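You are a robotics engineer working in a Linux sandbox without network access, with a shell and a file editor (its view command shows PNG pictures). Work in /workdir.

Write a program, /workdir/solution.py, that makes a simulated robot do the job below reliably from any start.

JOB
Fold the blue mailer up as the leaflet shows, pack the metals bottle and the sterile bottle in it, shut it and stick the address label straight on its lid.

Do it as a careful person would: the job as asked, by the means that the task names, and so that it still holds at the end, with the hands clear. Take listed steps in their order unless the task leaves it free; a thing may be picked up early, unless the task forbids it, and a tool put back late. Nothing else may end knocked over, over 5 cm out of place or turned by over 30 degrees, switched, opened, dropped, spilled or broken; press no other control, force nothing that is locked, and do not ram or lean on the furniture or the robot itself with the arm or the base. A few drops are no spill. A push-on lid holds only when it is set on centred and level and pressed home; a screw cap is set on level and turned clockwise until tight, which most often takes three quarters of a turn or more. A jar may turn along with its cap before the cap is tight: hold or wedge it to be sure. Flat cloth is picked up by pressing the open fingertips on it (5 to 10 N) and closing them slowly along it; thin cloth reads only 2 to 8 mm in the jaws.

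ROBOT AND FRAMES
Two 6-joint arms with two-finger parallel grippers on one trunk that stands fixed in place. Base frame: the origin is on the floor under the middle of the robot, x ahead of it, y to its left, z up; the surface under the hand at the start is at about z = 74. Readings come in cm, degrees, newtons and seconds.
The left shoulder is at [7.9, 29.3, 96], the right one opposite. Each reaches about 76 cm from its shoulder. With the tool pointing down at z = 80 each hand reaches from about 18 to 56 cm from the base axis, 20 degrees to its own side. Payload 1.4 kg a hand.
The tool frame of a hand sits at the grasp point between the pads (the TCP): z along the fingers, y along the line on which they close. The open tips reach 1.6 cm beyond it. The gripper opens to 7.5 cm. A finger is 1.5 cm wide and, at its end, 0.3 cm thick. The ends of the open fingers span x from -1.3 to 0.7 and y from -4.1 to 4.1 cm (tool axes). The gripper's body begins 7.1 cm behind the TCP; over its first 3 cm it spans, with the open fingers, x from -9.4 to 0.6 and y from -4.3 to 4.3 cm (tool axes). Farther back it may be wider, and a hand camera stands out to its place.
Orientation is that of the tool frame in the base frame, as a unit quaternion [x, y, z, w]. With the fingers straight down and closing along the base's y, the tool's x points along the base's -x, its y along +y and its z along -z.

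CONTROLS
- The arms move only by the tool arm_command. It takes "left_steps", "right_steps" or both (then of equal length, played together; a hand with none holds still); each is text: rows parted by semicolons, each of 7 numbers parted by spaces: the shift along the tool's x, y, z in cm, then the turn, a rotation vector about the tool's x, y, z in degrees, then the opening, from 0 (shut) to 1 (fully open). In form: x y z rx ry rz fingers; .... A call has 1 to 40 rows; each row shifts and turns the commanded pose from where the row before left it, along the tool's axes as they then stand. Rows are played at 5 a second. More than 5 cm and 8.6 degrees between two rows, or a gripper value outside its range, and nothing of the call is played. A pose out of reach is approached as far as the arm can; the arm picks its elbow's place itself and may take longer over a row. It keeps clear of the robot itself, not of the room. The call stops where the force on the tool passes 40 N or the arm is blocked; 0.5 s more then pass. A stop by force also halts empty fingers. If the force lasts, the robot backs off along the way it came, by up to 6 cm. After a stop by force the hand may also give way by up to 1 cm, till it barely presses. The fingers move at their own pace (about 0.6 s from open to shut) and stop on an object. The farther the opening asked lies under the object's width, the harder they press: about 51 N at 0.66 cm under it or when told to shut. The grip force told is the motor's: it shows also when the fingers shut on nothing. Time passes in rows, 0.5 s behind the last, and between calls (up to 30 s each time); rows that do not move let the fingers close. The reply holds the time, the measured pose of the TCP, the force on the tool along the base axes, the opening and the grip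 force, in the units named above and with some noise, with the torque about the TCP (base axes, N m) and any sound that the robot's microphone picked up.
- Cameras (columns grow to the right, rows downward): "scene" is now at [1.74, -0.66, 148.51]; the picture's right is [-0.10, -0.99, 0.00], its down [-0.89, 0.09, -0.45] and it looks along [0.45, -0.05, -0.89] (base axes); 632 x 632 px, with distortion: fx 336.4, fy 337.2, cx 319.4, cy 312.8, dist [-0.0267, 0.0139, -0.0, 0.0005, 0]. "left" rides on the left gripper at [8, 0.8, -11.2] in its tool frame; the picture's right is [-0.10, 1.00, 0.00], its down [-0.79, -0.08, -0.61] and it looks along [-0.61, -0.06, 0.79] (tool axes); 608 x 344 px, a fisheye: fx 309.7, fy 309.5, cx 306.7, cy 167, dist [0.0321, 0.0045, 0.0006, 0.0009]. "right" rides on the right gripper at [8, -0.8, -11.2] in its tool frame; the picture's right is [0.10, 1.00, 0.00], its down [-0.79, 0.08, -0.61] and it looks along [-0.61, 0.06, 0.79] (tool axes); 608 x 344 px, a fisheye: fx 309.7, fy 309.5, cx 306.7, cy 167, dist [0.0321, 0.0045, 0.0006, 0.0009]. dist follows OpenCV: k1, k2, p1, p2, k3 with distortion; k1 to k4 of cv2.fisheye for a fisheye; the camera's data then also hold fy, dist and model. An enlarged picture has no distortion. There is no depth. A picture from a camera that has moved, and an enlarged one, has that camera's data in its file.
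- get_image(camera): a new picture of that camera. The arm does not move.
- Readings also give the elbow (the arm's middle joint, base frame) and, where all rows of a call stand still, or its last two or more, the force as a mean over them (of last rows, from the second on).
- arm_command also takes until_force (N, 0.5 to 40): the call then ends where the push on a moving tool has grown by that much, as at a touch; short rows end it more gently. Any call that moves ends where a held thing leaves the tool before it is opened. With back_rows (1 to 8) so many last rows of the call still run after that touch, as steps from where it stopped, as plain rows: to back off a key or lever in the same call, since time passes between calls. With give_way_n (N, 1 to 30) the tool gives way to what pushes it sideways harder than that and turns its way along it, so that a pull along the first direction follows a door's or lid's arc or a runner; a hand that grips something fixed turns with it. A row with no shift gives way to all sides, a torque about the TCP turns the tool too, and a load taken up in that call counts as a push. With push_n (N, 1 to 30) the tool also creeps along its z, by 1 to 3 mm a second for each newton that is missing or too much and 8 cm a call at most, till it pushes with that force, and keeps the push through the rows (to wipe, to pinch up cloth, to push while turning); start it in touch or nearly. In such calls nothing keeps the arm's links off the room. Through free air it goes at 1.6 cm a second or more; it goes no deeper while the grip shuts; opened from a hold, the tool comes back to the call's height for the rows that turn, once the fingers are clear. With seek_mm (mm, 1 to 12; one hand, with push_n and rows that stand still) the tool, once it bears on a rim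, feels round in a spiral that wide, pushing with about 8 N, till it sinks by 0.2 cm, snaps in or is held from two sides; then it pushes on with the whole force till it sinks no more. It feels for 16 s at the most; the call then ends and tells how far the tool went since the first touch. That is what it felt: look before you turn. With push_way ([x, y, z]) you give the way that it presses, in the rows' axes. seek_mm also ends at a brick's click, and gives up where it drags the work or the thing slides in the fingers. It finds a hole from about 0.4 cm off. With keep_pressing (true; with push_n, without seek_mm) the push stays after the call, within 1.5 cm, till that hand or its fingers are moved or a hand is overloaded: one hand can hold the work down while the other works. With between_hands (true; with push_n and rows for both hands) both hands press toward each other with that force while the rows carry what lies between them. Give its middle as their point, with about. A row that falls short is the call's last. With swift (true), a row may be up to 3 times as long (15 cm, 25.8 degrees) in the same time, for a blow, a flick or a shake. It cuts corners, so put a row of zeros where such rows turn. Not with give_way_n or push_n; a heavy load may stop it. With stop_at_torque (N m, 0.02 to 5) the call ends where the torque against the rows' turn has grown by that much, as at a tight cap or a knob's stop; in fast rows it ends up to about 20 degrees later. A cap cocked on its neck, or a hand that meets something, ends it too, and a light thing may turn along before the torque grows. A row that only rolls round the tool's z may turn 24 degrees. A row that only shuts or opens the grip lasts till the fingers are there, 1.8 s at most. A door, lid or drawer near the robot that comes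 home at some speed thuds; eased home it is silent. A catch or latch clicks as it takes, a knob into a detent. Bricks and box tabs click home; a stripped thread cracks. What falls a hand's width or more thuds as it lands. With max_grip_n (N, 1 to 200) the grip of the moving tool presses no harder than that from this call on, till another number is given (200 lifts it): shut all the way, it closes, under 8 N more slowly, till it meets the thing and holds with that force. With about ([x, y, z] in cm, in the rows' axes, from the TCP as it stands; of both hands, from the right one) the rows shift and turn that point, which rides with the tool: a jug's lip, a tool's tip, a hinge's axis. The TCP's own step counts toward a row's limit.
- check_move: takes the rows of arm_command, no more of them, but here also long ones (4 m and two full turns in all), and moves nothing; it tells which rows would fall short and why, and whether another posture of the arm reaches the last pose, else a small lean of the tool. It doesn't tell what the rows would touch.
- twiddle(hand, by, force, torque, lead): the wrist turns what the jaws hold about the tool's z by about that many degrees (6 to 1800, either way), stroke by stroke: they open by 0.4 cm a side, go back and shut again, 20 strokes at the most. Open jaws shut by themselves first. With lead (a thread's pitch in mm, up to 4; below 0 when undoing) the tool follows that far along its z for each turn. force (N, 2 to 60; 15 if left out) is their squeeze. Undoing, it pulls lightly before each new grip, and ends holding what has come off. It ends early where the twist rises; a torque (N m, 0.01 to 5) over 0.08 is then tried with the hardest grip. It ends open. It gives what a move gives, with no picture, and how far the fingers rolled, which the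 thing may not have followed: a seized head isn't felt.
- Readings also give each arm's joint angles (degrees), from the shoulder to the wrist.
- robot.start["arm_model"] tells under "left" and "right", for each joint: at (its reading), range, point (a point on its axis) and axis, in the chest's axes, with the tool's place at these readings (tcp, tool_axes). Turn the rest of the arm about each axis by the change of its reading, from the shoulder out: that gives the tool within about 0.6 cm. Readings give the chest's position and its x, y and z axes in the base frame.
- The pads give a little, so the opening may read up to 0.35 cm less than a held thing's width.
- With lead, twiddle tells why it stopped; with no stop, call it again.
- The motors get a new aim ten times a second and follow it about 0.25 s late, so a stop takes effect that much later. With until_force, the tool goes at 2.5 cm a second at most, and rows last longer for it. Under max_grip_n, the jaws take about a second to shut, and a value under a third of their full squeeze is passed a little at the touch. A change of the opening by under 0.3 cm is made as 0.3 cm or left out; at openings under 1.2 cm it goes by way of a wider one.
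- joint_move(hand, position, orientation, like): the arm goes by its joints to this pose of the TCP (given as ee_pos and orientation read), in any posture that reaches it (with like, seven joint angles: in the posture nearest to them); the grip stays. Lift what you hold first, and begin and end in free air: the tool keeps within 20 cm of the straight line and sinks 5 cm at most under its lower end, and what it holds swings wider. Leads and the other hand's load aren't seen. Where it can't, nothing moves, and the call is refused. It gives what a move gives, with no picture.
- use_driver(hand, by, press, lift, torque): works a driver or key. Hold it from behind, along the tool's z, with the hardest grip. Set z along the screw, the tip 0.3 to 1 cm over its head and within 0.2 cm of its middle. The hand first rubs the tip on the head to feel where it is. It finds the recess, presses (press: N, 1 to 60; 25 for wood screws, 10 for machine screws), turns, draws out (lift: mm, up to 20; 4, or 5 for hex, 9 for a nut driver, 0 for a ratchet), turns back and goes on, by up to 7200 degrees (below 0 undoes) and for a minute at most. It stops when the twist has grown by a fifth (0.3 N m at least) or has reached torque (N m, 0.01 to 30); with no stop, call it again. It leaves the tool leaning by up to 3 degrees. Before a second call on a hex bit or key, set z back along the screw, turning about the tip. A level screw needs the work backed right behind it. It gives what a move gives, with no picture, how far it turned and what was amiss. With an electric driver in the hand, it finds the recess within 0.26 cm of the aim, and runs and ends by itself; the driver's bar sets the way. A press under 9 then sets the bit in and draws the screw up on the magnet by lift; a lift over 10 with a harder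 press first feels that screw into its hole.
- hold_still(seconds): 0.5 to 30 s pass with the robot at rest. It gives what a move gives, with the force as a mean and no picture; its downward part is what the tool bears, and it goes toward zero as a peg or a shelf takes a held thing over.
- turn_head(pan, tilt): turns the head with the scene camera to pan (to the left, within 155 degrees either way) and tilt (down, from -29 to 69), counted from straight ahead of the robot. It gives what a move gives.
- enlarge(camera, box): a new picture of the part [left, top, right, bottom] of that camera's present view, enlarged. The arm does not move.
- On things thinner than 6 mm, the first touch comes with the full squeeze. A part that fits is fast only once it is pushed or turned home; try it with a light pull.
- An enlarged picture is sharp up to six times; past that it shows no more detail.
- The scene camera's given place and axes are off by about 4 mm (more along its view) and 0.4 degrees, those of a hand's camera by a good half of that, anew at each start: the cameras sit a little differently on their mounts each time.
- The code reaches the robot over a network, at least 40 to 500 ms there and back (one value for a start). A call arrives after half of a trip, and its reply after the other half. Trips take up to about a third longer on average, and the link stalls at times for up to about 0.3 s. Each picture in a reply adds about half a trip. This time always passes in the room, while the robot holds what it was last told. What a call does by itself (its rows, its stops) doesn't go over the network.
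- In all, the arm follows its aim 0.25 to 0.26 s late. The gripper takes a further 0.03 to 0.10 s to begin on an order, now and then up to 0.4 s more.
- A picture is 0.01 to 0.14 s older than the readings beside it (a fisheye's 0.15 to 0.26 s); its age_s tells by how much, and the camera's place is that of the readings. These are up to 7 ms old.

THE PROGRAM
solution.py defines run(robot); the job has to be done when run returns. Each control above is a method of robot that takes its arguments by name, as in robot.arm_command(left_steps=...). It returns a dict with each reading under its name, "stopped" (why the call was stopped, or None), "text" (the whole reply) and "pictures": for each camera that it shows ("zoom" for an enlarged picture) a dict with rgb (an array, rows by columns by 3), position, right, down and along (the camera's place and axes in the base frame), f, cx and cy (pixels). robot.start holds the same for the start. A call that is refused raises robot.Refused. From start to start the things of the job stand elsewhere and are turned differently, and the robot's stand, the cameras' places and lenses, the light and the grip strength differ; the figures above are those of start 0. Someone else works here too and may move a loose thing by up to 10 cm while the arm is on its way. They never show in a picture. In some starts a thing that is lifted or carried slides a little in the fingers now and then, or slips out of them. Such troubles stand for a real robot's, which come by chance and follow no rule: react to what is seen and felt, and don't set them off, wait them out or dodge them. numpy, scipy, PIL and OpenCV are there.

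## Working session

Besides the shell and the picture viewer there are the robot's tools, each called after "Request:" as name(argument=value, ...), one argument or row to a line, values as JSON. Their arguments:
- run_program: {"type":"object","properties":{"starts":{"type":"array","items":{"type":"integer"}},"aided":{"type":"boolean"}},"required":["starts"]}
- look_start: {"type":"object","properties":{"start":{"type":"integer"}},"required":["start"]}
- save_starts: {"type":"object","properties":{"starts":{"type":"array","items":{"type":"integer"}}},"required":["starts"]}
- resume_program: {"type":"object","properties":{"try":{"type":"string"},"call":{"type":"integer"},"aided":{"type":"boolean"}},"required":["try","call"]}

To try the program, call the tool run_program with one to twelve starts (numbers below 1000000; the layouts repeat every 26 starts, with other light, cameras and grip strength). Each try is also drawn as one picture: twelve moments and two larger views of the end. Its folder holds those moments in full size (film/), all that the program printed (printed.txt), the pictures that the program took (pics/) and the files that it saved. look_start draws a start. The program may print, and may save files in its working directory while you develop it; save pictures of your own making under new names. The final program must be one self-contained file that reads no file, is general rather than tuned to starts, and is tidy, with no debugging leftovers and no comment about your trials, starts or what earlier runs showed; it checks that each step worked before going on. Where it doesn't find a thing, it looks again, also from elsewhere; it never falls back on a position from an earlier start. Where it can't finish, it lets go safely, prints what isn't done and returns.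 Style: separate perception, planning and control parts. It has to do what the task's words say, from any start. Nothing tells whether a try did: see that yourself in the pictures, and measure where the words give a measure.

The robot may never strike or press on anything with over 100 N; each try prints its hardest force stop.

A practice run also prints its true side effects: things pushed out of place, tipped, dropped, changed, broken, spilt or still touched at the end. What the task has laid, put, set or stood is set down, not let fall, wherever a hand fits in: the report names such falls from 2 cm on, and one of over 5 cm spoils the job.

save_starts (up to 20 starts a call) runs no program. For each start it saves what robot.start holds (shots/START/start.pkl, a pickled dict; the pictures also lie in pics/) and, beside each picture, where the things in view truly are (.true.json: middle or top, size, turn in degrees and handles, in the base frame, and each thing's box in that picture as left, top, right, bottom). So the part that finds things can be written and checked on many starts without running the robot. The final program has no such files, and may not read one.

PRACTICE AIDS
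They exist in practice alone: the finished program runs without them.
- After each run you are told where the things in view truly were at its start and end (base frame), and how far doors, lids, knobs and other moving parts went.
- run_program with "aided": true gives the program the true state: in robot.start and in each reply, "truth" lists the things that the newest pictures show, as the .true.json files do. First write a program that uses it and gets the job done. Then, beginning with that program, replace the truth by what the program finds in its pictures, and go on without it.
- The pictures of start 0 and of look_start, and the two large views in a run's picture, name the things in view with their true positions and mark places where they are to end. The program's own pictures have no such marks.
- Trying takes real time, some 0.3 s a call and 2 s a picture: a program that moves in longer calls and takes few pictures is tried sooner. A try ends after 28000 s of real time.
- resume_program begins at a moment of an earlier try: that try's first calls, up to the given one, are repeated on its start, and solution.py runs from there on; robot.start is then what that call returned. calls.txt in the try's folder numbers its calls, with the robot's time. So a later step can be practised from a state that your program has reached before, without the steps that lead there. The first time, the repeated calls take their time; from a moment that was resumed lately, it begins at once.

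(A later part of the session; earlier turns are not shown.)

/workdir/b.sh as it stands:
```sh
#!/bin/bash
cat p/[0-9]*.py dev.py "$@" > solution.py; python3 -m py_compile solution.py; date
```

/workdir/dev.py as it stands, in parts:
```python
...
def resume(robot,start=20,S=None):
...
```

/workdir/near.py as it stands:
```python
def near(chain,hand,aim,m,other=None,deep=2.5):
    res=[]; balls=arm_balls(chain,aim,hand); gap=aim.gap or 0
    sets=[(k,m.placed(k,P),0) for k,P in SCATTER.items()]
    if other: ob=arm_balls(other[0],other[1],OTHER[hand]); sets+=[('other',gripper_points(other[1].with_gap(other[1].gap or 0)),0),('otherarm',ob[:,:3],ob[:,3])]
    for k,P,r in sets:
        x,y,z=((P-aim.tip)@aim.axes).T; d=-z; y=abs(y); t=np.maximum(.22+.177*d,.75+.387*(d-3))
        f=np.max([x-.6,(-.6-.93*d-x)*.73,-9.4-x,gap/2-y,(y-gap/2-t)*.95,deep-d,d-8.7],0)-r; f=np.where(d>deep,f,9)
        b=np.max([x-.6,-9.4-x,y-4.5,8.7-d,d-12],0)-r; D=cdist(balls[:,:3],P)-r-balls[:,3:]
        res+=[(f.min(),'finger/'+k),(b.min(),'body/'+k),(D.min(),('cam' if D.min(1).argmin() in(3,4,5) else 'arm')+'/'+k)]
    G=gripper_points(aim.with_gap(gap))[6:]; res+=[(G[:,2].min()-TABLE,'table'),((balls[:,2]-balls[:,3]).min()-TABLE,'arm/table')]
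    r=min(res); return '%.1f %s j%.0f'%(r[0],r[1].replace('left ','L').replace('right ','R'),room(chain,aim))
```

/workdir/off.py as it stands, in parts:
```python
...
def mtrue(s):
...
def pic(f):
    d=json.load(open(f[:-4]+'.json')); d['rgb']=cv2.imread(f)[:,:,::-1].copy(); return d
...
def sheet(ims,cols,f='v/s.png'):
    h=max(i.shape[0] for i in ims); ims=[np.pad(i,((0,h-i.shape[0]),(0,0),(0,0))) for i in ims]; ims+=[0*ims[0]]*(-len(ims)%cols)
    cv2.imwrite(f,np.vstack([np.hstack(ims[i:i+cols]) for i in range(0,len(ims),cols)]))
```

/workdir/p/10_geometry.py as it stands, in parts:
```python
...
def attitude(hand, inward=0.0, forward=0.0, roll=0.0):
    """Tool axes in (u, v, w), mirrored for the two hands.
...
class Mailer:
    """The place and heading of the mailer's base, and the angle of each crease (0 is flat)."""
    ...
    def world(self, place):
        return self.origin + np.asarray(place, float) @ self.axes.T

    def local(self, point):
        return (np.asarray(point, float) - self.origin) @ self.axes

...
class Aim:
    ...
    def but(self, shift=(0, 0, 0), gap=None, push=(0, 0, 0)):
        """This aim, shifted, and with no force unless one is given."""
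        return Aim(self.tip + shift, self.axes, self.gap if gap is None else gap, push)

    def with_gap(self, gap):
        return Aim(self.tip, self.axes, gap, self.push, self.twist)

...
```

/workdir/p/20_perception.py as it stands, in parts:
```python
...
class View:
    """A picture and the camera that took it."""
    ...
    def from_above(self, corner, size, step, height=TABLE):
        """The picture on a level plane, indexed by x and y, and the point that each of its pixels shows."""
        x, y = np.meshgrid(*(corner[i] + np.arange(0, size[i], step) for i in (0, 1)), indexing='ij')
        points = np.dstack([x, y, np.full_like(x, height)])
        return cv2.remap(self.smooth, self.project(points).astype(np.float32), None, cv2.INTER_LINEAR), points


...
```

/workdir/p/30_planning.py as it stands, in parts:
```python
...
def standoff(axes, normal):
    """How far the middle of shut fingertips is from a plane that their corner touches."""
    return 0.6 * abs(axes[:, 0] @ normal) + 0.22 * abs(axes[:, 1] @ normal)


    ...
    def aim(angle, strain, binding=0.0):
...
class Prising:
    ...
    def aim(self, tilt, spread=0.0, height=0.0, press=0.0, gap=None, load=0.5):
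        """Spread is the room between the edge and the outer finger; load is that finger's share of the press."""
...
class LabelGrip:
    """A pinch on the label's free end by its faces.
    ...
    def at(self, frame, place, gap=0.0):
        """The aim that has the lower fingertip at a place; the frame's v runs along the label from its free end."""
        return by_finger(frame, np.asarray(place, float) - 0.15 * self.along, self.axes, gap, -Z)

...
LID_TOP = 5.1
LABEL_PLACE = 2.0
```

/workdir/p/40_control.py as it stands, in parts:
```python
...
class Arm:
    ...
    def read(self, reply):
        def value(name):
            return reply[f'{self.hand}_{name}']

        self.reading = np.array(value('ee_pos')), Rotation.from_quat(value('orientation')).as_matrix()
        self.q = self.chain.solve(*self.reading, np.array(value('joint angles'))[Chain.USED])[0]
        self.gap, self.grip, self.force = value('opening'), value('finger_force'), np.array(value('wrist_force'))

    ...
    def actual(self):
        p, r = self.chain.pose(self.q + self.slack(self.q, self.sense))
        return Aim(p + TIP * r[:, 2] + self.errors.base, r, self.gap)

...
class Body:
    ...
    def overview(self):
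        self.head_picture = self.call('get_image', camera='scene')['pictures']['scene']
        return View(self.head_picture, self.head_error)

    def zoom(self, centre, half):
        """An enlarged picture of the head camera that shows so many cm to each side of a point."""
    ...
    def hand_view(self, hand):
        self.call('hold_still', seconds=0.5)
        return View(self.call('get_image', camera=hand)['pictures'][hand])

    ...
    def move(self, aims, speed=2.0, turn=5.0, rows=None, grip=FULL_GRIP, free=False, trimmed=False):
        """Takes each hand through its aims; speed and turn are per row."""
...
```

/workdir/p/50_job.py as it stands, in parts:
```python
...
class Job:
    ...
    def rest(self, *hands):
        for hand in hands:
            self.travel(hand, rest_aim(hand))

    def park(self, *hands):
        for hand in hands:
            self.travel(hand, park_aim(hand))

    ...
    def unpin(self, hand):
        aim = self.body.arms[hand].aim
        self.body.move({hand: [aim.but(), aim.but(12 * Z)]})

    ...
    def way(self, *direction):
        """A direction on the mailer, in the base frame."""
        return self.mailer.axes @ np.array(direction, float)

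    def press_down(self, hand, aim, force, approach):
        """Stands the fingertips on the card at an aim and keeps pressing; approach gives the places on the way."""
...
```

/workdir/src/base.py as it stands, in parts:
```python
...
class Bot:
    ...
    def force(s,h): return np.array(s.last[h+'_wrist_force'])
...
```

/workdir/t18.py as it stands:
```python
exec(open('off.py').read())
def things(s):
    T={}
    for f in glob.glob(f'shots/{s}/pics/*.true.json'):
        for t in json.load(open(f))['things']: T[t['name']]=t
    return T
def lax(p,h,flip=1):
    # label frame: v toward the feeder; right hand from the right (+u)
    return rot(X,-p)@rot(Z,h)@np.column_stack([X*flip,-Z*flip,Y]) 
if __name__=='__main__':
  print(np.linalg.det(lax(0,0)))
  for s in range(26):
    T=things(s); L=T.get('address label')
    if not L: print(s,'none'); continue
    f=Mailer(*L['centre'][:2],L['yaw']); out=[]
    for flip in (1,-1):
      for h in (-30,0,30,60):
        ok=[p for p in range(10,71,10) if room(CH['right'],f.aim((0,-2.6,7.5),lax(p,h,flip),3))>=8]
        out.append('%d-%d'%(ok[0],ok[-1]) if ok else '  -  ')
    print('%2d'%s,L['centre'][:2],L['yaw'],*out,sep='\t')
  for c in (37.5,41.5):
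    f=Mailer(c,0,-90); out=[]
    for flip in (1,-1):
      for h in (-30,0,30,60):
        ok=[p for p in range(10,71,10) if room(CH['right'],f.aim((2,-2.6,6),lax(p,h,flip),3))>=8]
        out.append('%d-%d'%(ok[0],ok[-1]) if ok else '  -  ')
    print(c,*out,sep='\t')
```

Request:
resume_program(
  try="074_start20",
  call=562,
  aided=true,
)

```text
start 20: the program ran to its end; ended at 1107 s after 52 calls; force stops 0; side effects: sk label is still touched; kit mailer does not stay where it was left; picture: runs/079_start20/film.png
truly, at the start (base frame, cm): blue mailer middle [37.1, 5.7, 74.1], turned -92.0 degrees; metals bottle middle [34.9, 36.2, 75.7], turned 122.0 degrees; blue mailer inside top [37.5, 5.6, 74.2], turned -92.0 degrees; sterile bottle middle [55.1, 32.0, 75.7], turned -4.0 degrees; address label middle [40.3, -43.4, 81.5], turned -75.0 degrees; blue mailer left inner wall middle [37.8, 23.2, 74.1], turned to 0.0 degrees (shut 90.0, open 0.0); blue mailer left wall top middle [37.7, 20.5, 74.1], turned to 0.0 degrees (shut 90.0, open 0.0); blue mailer right front ear middle [29.1, -5.7, 74.1], turned to -0.0 degrees (shut 90.0, open 0.0); blue mailer left front ear middle [29.9, 17.6, 74.1], turned to -0.0 degrees (shut 90.0, open 0.0); blue mailer left outer wall middle [37.6, 17.8, 74.1], turned to 0.0 degrees (shut 90.0, open 0.0); blue mailer right outer wall middle [36.7, -6.4, 74.1], turned to 0.0 degrees (shut 90.0, open 0.0); blue mailer right wall top middle [36.6, -9.2, 74.1], turned to 0.0 degrees (shut 90.0, open 0.0); blue mailer right inner wall middle [36.5, -11.8, 74.1], turned to 0.0 degrees (shut 90.0, open 0.0); blue mailer left back ear middle [45.2, 17.0, 74.1], turned to 0.0 degrees (shut 90.0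, open 0.0); blue mailer front wall middle [29.4, 5.9, 74.1], turned to 0.0 degrees (shut 90.0, open 0.0); blue mailer right back ear middle [44.3, -6.2, 74.1], turned to 0.0 degrees (shut 90.0, open 0.0)
truly, at the end (base frame, cm): blue mailer middle [31.5, -26.9, 81.9], turned -166.0 degrees; metals bottle middle [34.9, 36.2, 75.7], turned 122.0 degrees; blue mailer inside top [31.7, -27.2, 82.1], turned -166.0 degrees; sterile bottle middle [55.1, 32.0, 75.7], turned -4.0 degrees; address label middle [31.4, -27.3, 90.1], turned -167.0 degrees; blue mailer lid middle [32.4, -25.1, 86.3], turned to 90.8 degrees (shut 90.0, open 0.0); blue mailer back wall middle [33.6, -30.7, 85.8], turned to 91.1 degrees (shut 90.0, open 0.0); blue mailer right wall top middle [23.6, -27.2, 89.0], turned to 95.6 degrees (shut 90.0, open 0.0); blue mailer right lid wing middle [24.3, -27.6, 86.9], turned to 103.2 degrees (shut 90.0, open 0.0); blue mailer right back ear middle [24.1, -30.9, 87.5], turned to 89.5 degrees (shut 90.0, open 0.0); blue mailer right inner wall middle [23.5, -28.1, 86.7], turned to 83.6 degrees (shut 90.0, open 0.0); blue mailer front wall middle [30.3, -21.2, 82.6], turned to 89.3 degrees (shut 90.0, open 0.0); blue mailer right outer wall middle [23.0, -28.2, 86.8], turned to 89.5 degrees (shut 90.0, open 0.0); blue mailer left wall top middle [41.2, -22.9, 83.9], turned to 96.7 degrees (shut 90.0, open 0.0); blue mailer left lid wing middle [40.3, -23.6, 82.2], turned to 87.8 degrees (shut 90.0, open 0.0); blue mailer left inner wall middle [40.5, -23.8, 81.7], turned to 83.3 degrees (shut 90.0, open 0.0)
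truly, parts that move: blue mailer left inner wall turns from 90 (shut) to 0 (open) degrees: 0 at the start, 0 to 83.4 on the way, 83.3 at the end; blue mailer left wall top turns from 90 (shut) to 0 (open) degrees: 0 at the start, 0 to 96.9 on the way, 96.7 at the end; blue mailer right front ear turns from 90 (shut) to 0 (open) degrees: -0 at the start, -0 to 89.5 on the way, 89.5 at the end; blue mailer left front ear turns from 90 (shut) to 0 (open) degrees: -0 at the start, -0 to -0 on the way, -0 at the end; blue mailer left outer wall turns from 90 (shut) to 0 (open) degrees: 0 at the start, 0 to 89.5 on the way, 89.5 at the end; blue mailer right outer wall turns from 90 (shut) to 0 (open) degrees: 0 at the start, 0 to 89.5 on the way, 89.5 at the end; blue mailer right wall top turns from 90 (shut) to 0 (open) degrees: 0 at the start, 0 to 95.6 on the way, 95.6 at the end; blue mailer right inner wall turns from 90 (shut) to 0 (open) degrees: 0 at the start, 0 to 83.6 on the way, 83.6 at the end
shut #18 [ 0.  -2.4  8.4] 0.03 [ 0.  2. -0.] label [0.1 0.2 8.6] -82.0 7 [81.3, 83.9] [40.2, 1.0, 79.1] -89
off #22 [ 0.   1.2 16.7] 0.03 [ 0. -0. -2.] label [ 0.1  3.  15.1] -82.0 50 [85.8, 92.5] [40.2, 1.0, 79.1] -89
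hover #26 [ 1.9 -2.2 11.6] 0.03 [-1. -0.  2.] label [ 1.9 -0.2 10.3] -89.0 28 [82.5, 86.1] [40.2, 1.0, 79.1] -89
near #31 [ 2.  -2.2  8.1] 0.03 [0. 0. 1.] label [ 2.1 -0.2  6.8] -89.0 26 [79.1, 82.5] [40.2, 1.0, 79.1] -89
down #35 [ 2.  -2.5  5.8] 0.03 [ 4. -1.  2.] label [ 2.2 -0.2  5.7] -90.0 1 [79.1, 80.2] [40.2, 1.0, 74.1] -89.0
open #40 [ 1.9 -2.2  7.4] 2.5 [-4.  0. -3.] label [ 2.1 -0.3  5.9] -90.0 14 [79.1, 80.6] [40.0, 1.1, 79.1] -90
back #44 [ 1.9 -6.   6.9] 2.5 [4. 1. 2.] label [ 2.8 -4.2  5.8] -101.0 10 [79.1, 80.4] [36.6, 0.2, 79.1] -101
away #51 [26.8 -7.5 17. ] 2.5 [-0.  3.  1.] label [28.  -9.3 16.1] -166.0 84 [86.8, 93.4] [31.5, -26.5, 81.9] -165.0
```

```bash
cd /workdir && cat >> p/30_planning.py <<'E'


def on_label(mailer, hand, v, lean=30):
    """Shut fingertips on the middle line of the label's place."""
    axes = attitude(hand, lean, 0, 20)
    return mailer.aim((LABEL_PLACE, v, LID_TOP + standoff(axes, Z)), axes, 0)
E
cat > t19.py <<'E'
exec(open('off.py').read()); exec(open('near.py').read())
for c in (37.5,41.5):
 m=Mailer(c,0,-90)
 for h in (-30,-10):
  R=LabelGrip(h,22).at(m,(2,-2.6,5.6),2.5)
  print(c,h,[(l,r,near(CH['left'],'left',m.aim((2,1.5,5.5),attitude('left',l,f,r),0),Mailer(90,0,0),(CH['right'],R))) for l,f,r in((30,0,20),(30,0,90),(15,-5,90),(40,-10,60))])
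E
python3 t19.py; grep -n "" runs/079*/calls.txt | sed -n '594,600p'
```

```text
37.5 -30 [(30, 20, '0.3 cam/other j58'), (30, 90, '1.8 body/other j62'), (15, 90, '2.9 finger/other j36'), (40, 60, '1.4 cam/other j50')]
37.5 -10 [(30, 20, '-0.1 cam/other j58'), (30, 90, '2.7 body/other j62'), (15, 90, '3.8 body/other j36'), (40, 60, '3.2 finger/other j50')]
41.5 -30 [(30, 20, '0.3 cam/other j48'), (30, 90, '1.8 body/other j55'), (15, 90, '2.9 finger/other j22'), (40, 60, '1.4 cam/other j46')]
41.5 -10 [(30, 20, '-0.1 cam/other j48'), (30, 90, '2.7 body/other j55'), (15, 90, '3.8 body/other j22'), (40, 60, '3.2 finger/other j46')]
594:594 1080.3 s check_move
595:595 1083.2 s arm_command
596:596 1084.5 s hold_still
597:597 1084.9 s get_image
598:598 1085.4 s enlarge
599:599 1086.0 s check_move
600:600 1088.1 s arm_command
```

```bash
cd /workdir && sed -i 's/def on_label(mailer, hand, v, lean=30):/def on_label(mailer, hand, v):/; s/axes = attitude(hand, lean, 0, 20)/axes = attitude(hand, 22, 0, 90)/' p/30_planning.py && cat > exp/l3.py <<'E'
def run(robot):
    b,j=resume(robot); j.mailer=f=Mailer(40.2,1,-89,{'lid':90,'tuck':90,'back':90,'front':90}); b.chk=True; b.overview(); a=b.arms['right']; a.aim=a.aim.with_gap(0)
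    def say(t,z=False):
        b.hand_view('right'); L=b.truth['address label']; print(t,'#%d'%b.n,f.local(a.actual.tip).round(1),a.gap,(a.force@f.axes).round(0),'label',f.local(L['centre']).round(1),L['yaw'],L['tilt'],L['foot_top_z'],b.truth['blue mailer']['centre'],b.truth['blue mailer']['yaw'])
        if z: b.zoom(a.actual.tip,10)
    G=LabelGrip(-20,22)
    j.press_down('left',on_label(f,'left',1.6),14,[(-2,1,7)]); say('pressed',1)
    low=G.at(f,(2,-2.6,5.6),2.2); b.move({'right':low},rows=6); say('open')
    for d in (1,2,3,5):
        b.move({'right':low.but(j.way(0,-d,0))},speed=.3); say('back%d'%d)
    b.move({'right':low.but(j.way(0,-5,6))}); j.rest('right'); b.overview(); say('away')
    for v in (3.2,0,-1.6,-3.2):
        A=on_label(f,'left',v); b.move({'left':[b.arms['left'].aim.but(),b.arms['left'].aim.but(1.8*Z),A.but(1.8*Z),A,A.but(push=-8*Z),A.but(push=-8*Z)]},speed=.6); say('v%.0f'%v)
    j.unpin('left'); j.park('left','right'); b.overview(); say('end'); b.zoom(f.world((0,0,5)),12); b.zoom(np.array([68,-3,76.]),12)
E
./b.sh exp/l3.py
```

```text
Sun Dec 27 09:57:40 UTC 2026
```

Request:
resume_program(
  try="079_start20",
  call=597,
  aided=true,
)

```text
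start 20: the program ran to its end; ended at 1179 s after 72 calls; force stops 0; side effects: none; picture: runs/080_start20/film.png
truly, at the start (base frame, cm): blue mailer middle [37.1, 5.7, 74.1], turned -92.0 degrees; metals bottle middle [34.9, 36.2, 75.7], turned 122.0 degrees; blue mailer inside top [37.5, 5.6, 74.2], turned -92.0 degrees; sterile bottle middle [55.1, 32.0, 75.7], turned -4.0 degrees; address label middle [40.3, -43.4, 81.5], turned -75.0 degrees; blue mailer left inner wall middle [37.8, 23.2, 74.1], turned to 0.0 degrees (shut 90.0, open 0.0); blue mailer left wall top middle [37.7, 20.5, 74.1], turned to 0.0 degrees (shut 90.0, open 0.0); blue mailer right front ear middle [29.1, -5.7, 74.1], turned to -0.0 degrees (shut 90.0, open 0.0); blue mailer left front ear middle [29.9, 17.6, 74.1], turned to -0.0 degrees (shut 90.0, open 0.0); blue mailer left outer wall middle [37.6, 17.8, 74.1], turned to 0.0 degrees (shut 90.0, open 0.0); blue mailer right outer wall middle [36.7, -6.4, 74.1], turned to 0.0 degrees (shut 90.0, open 0.0); blue mailer right wall top middle [36.6, -9.2, 74.1], turned to 0.0 degrees (shut 90.0, open 0.0); blue mailer right inner wall middle [36.5, -11.8, 74.1], turned to 0.0 degrees (shut 90.0, open 0.0); blue mailer left back ear middle [45.2, 17.0, 74.1], turned to 0.0 degrees (shut 90.0, open 0.0); blue mailer front wall middle [29.4, 5.9, 74.1], turned to 0.0 degrees (shut 90.0, open 0.0); blue mailer right back ear middle [44.3, -6.2, 74.1], turned to 0.0 degrees (shut 90.0, open 0.0)
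truly, at the end (base frame, cm): metals bottle middle [34.9, 36.2, 75.7], turned 122.0 degrees; sterile bottle middle [55.1, 32.0, 75.7], turned -4.0 degrees; address label middle [39.8, -1.1, 79.0], turned -90.0 degrees; label feeder middle [44.4, -42.3, 77.7], turned -75.0 degrees; blue mailer left wall top middle [39.9, 10.4, 79.1], turned to 96.4 degrees (shut 90.0, open 0.0); blue mailer left outer wall middle [39.9, 10.6, 76.6], turned to 89.5 degrees (shut 90.0, open 0.0); blue mailer left lid wing middle [39.8, 9.8, 77.1], turned to 88.3 degrees (shut 90.0, open 0.0); blue mailer left inner wall middle [39.9, 10.2, 76.6], turned to 83.2 degrees (shut 90.0, open 0.0); blue mailer right wall top middle [40.2, -8.3, 79.1], turned to 95.5 degrees (shut 90.0, open 0.0); blue mailer right outer wall middle [40.2, -8.6, 76.6], turned to 89.5 degrees (shut 90.0, open 0.0); blue mailer right inner wall middle [40.2, -8.0, 76.6], turned to 83.7 degrees (shut 90.0, open 0.0)
truly, parts that move: blue mailer left inner wall turns from 90 (shut) to 0 (open) degrees: 0 at the start, 0 to 83.4 on the way, 83.2 at the end; blue mailer left wall top turns from 90 (shut) to 0 (open) degrees: 0 at the start, 0 to 96.9 on the way, 96.4 at the end; blue mailer right front ear turns from 90 (shut) to 0 (open) degrees: -0 at the start, -0 to 89.5 on the way, 89.5 at the end; blue mailer left front ear turns from 90 (shut) to 0 (open) degrees: -0 at the start, -0 to 89.5 on the way, 89.5 at the end; blue mailer left outer wall turns from 90 (shut) to 0 (open) degrees: 0 at the start, 0 to 89.5 on the way, 89.5 at the end; blue mailer right outer wall turns from 90 (shut) to 0 (open) degrees: 0 at the start, 0 to 89.5 on the way, 89.5 at the end; blue mailer right wall top turns from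 90 (shut) to 0 (open) degrees: 0 at the start, 0 to 95.6 on the way, 95.5 at the end; blue mailer right inner wall turns from 90 (shut) to 0 (open) degrees: 0 at the start, 0 to 83.7 on the way, 83.7 at the end
pressed #17 [ 2.  -2.6  5.7] 0.03 [-0. -1.  0.] label [ 2.2 -0.2  5.7] -90.0 1 [79.1, 80.2] [40.2, 1.0, 79.1] -89
open #22 [ 1.9 -2.3  6.6] 2.15 [-4. -2. -2.] label [ 2.2 -0.3  5.6] -90.0 1 [79.1, 80.1] [40.1, 1.0, 79.1] -89
back1 #26 [ 1.9 -3.1  6.6] 2.16 [-3.  1. -2.] label [ 2.2 -0.4  5.4] -90.0 1 [79.1, 79.7] [40.1, 1.0, 79.1] -89
back2 #30 [ 2.1 -4.3  6.6] 2.16 [-3.  1. -2.] label [ 2.2 -0.4  5.2] -90.0 1 [79.0, 79.4] [40.1, 1.0, 79.1] -89
back3 #34 [ 2.  -5.2  6.7] 2.16 [5. 0. 2.] label [ 2.2 -0.4  5.2] -90.0 1 [79.0, 79.4] [40.1, 1.0, 79.1] -89
back5 #38 [ 2.  -7.3  6.5] 2.16 [6. 0. 1.] label [ 2.1 -0.4  5.2] -90.0 1 [79.0, 79.4] [40.1, 1.0, 79.1] -89
LACK right 0.5 [27. -8. 17.] 2.3 13.3
away #45 [26.8 -7.7 17.1] 2.16 [ 0. -1.  2.] label [ 2.1 -0.4  5.2] -90.0 1 [79.0, 79.3] [40.1, 1.0, 79.1] -89
v3 #49 [26.7 -7.7 17. ] 2.16 [ 0. -0.  2.] label [ 2.1 -0.4  5. ] -90.0 2 [78.8, 79.2] [40.1, 1.0, 79.1] -89
v0 #53 [26.7 -7.8 16.9] 2.16 [1. 0. 0.] label [ 2.1 -0.4  5. ] -90.0 2 [78.8, 79.2] [40.1, 1.0, 79.1] -89
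v-2 #57 [26.7 -7.8 16.9] 2.16 [ 1. -0.  0.] label [ 2.1 -0.4  5. ] -90.0 2 [78.8, 79.2] [40.0, 1.0, 79.1] -89
v-3 #61 [26.7 -7.8 16.9] 2.16 [-0.  0.  1.] label [ 2.1 -0.4  5. ] -90.0 2 [78.8, 79.2] [40.0, 1.0, 79.1] -89
end #70 [ 40.8 -16.   23.9] 7.5 [-1. -3. -3.] label [ 2.1 -0.4  5. ] -90.0 2 [78.8, 79.2] [40.0, 1.0, 79.1] -89
```

```bash
cd /workdir && python3 - <<'E'
import glob,cv2,numpy as np
fs=sorted(glob.glob('runs/080*/pics/*zoom.png'))
cv2.imwrite('v/s.png',np.hstack([cv2.resize(cv2.imread(f),(480,480),interpolation=cv2.INTER_AREA) for f in fs]))
E
```

```text
(no output)
```

View /workdir/v/s.png

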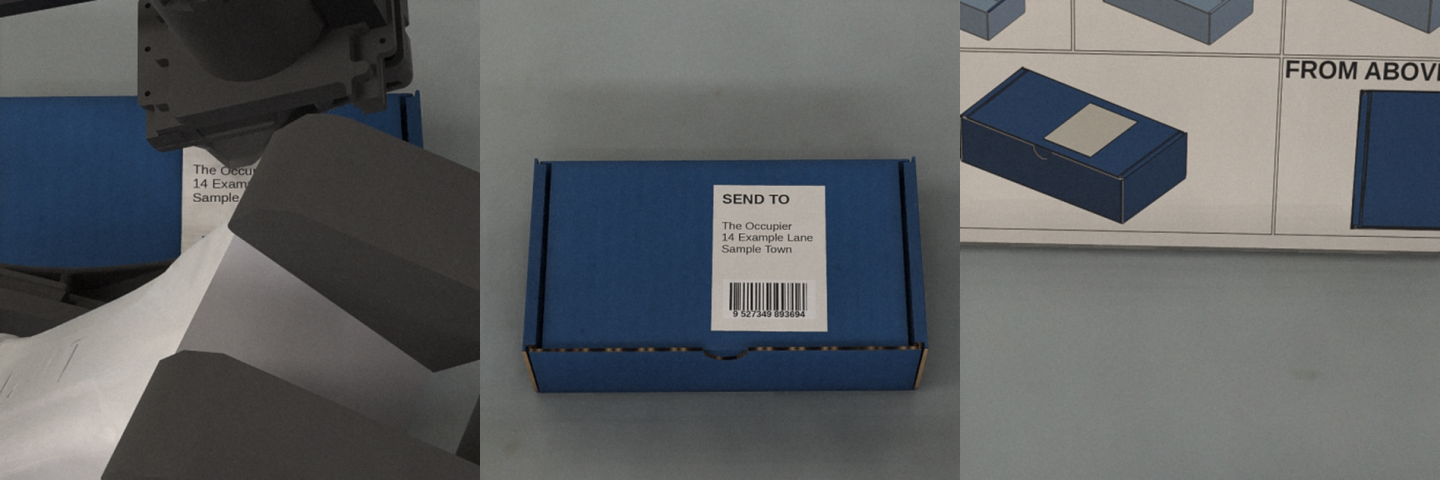

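```bash
cd /workdir && cat >> p/20_perception.py <<'E'


def table_edge(view):
    """How far ahead the table's near edge is: there its even colour gives way to a dark line and the floor."""
    picture, points = view.from_above((12, -30), (45, 60), 0.25)
    colour = np.log(picture + 8)
    bare = ((picture[..., 2] - picture[..., 0]) / (picture[..., 2] + picture[..., 0] + 12) < View.BLUE / 2) & (picture.min(2) > 0)
    table = np.median(colour[-60:][bare[-60:]], axis=0)
    like_table = np.abs(colour - table).max(2) < 0.3
    rise = np.clip(colour[3:] - colour[:-3], 0, 0.5).mean(2) * like_table[3:] * bare[:-3]
    worth = rise.mean(1)
    farthest = np.flatnonzero(worth > 0.55 * worth.max()).max()
    row = max(range(max(0, farthest - 3), farthest + 1), key=lambda i: worth[i])
    return points[row + 2, 0, 0]
E
cat > t20.py <<'E'
exec(open('t18.py').read().split("if __name__")[0])
ims=[]
for s in range(26):
    v=View(pic(glob.glob(f'shots/{s}/pics/*scene.png')[0])); e=table_edge(v); m=mtrue(s); T=things(s)
    print(s,e,m.origin[:2],round(m.yaw),[k for k in T if not k.startswith('blue') and k not in('metals bottle','sterile bottle','address label','label feeder')],end=' | ')
    P,_=v.from_above((12,-55),(70,110),.4); P=(255*(P[::-1,::-1,::-1]/255)**.7).astype(np.uint8).copy(); r=P.shape[0]-int((e-12)/.4); P[r,::6]=(0,0,255); cv2.putText(P,str(s),(3,14),0,.5,(0,255,255)); ims.append(P)
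sheet(ims,6)
E
python3 t20.py
```

```text
0 29.5 [49.7 -5.7] 129 [] | 1 34.75 [45.6 -7.4] -111 [] | 2 18.0 [ 39.  -13.9] -94 [] | 3 18.0 [46.2 -5. ] 95 [] | 4 18.75 [49.1 -1.5] -63 [] | 5 25.25 [44.2 -9.9] 21 [] | 6 18.75 [39.  12.2] -99 [] | 7 18.5 [38.  18.2] -117 [] | 8 19.0 [42.3 -6. ] -69 [] | 9 19.25 [49.9 -2.5] 109 [] | 10 18.25 [45.6  2.5] -151 [] | 11 30.0 [49. 23.] -150 [] | 12 20.25 [33.8 -8.6] -50 [] | 13 18.25 [38. -8.] -113 [] | 14 19.25 [41.8 -8.9] -119 [] | 15 19.5 [38.2 12.6] -179 [] | 16 18.5 [37.  10.7] -104 [] | 17 19.0 [35.8 -3.4] -99 [] | 18 25.75 [45.5 16.3] 164 [] | 19 19.25 [36.6  1.2] -90 [] | 20 18.25 [37.1  5.7] -92 [] | 21 29.75 [44.4 -6.4] -120 [] | 22 18.5 [42.8  7.7] -20 [] | 23 19.0 [42.5  2.5] 126 [] | 24 36.0 [50.1  5.5] -130 [] | 25 25.75 [42.2  1.9] -36 [] | 
```

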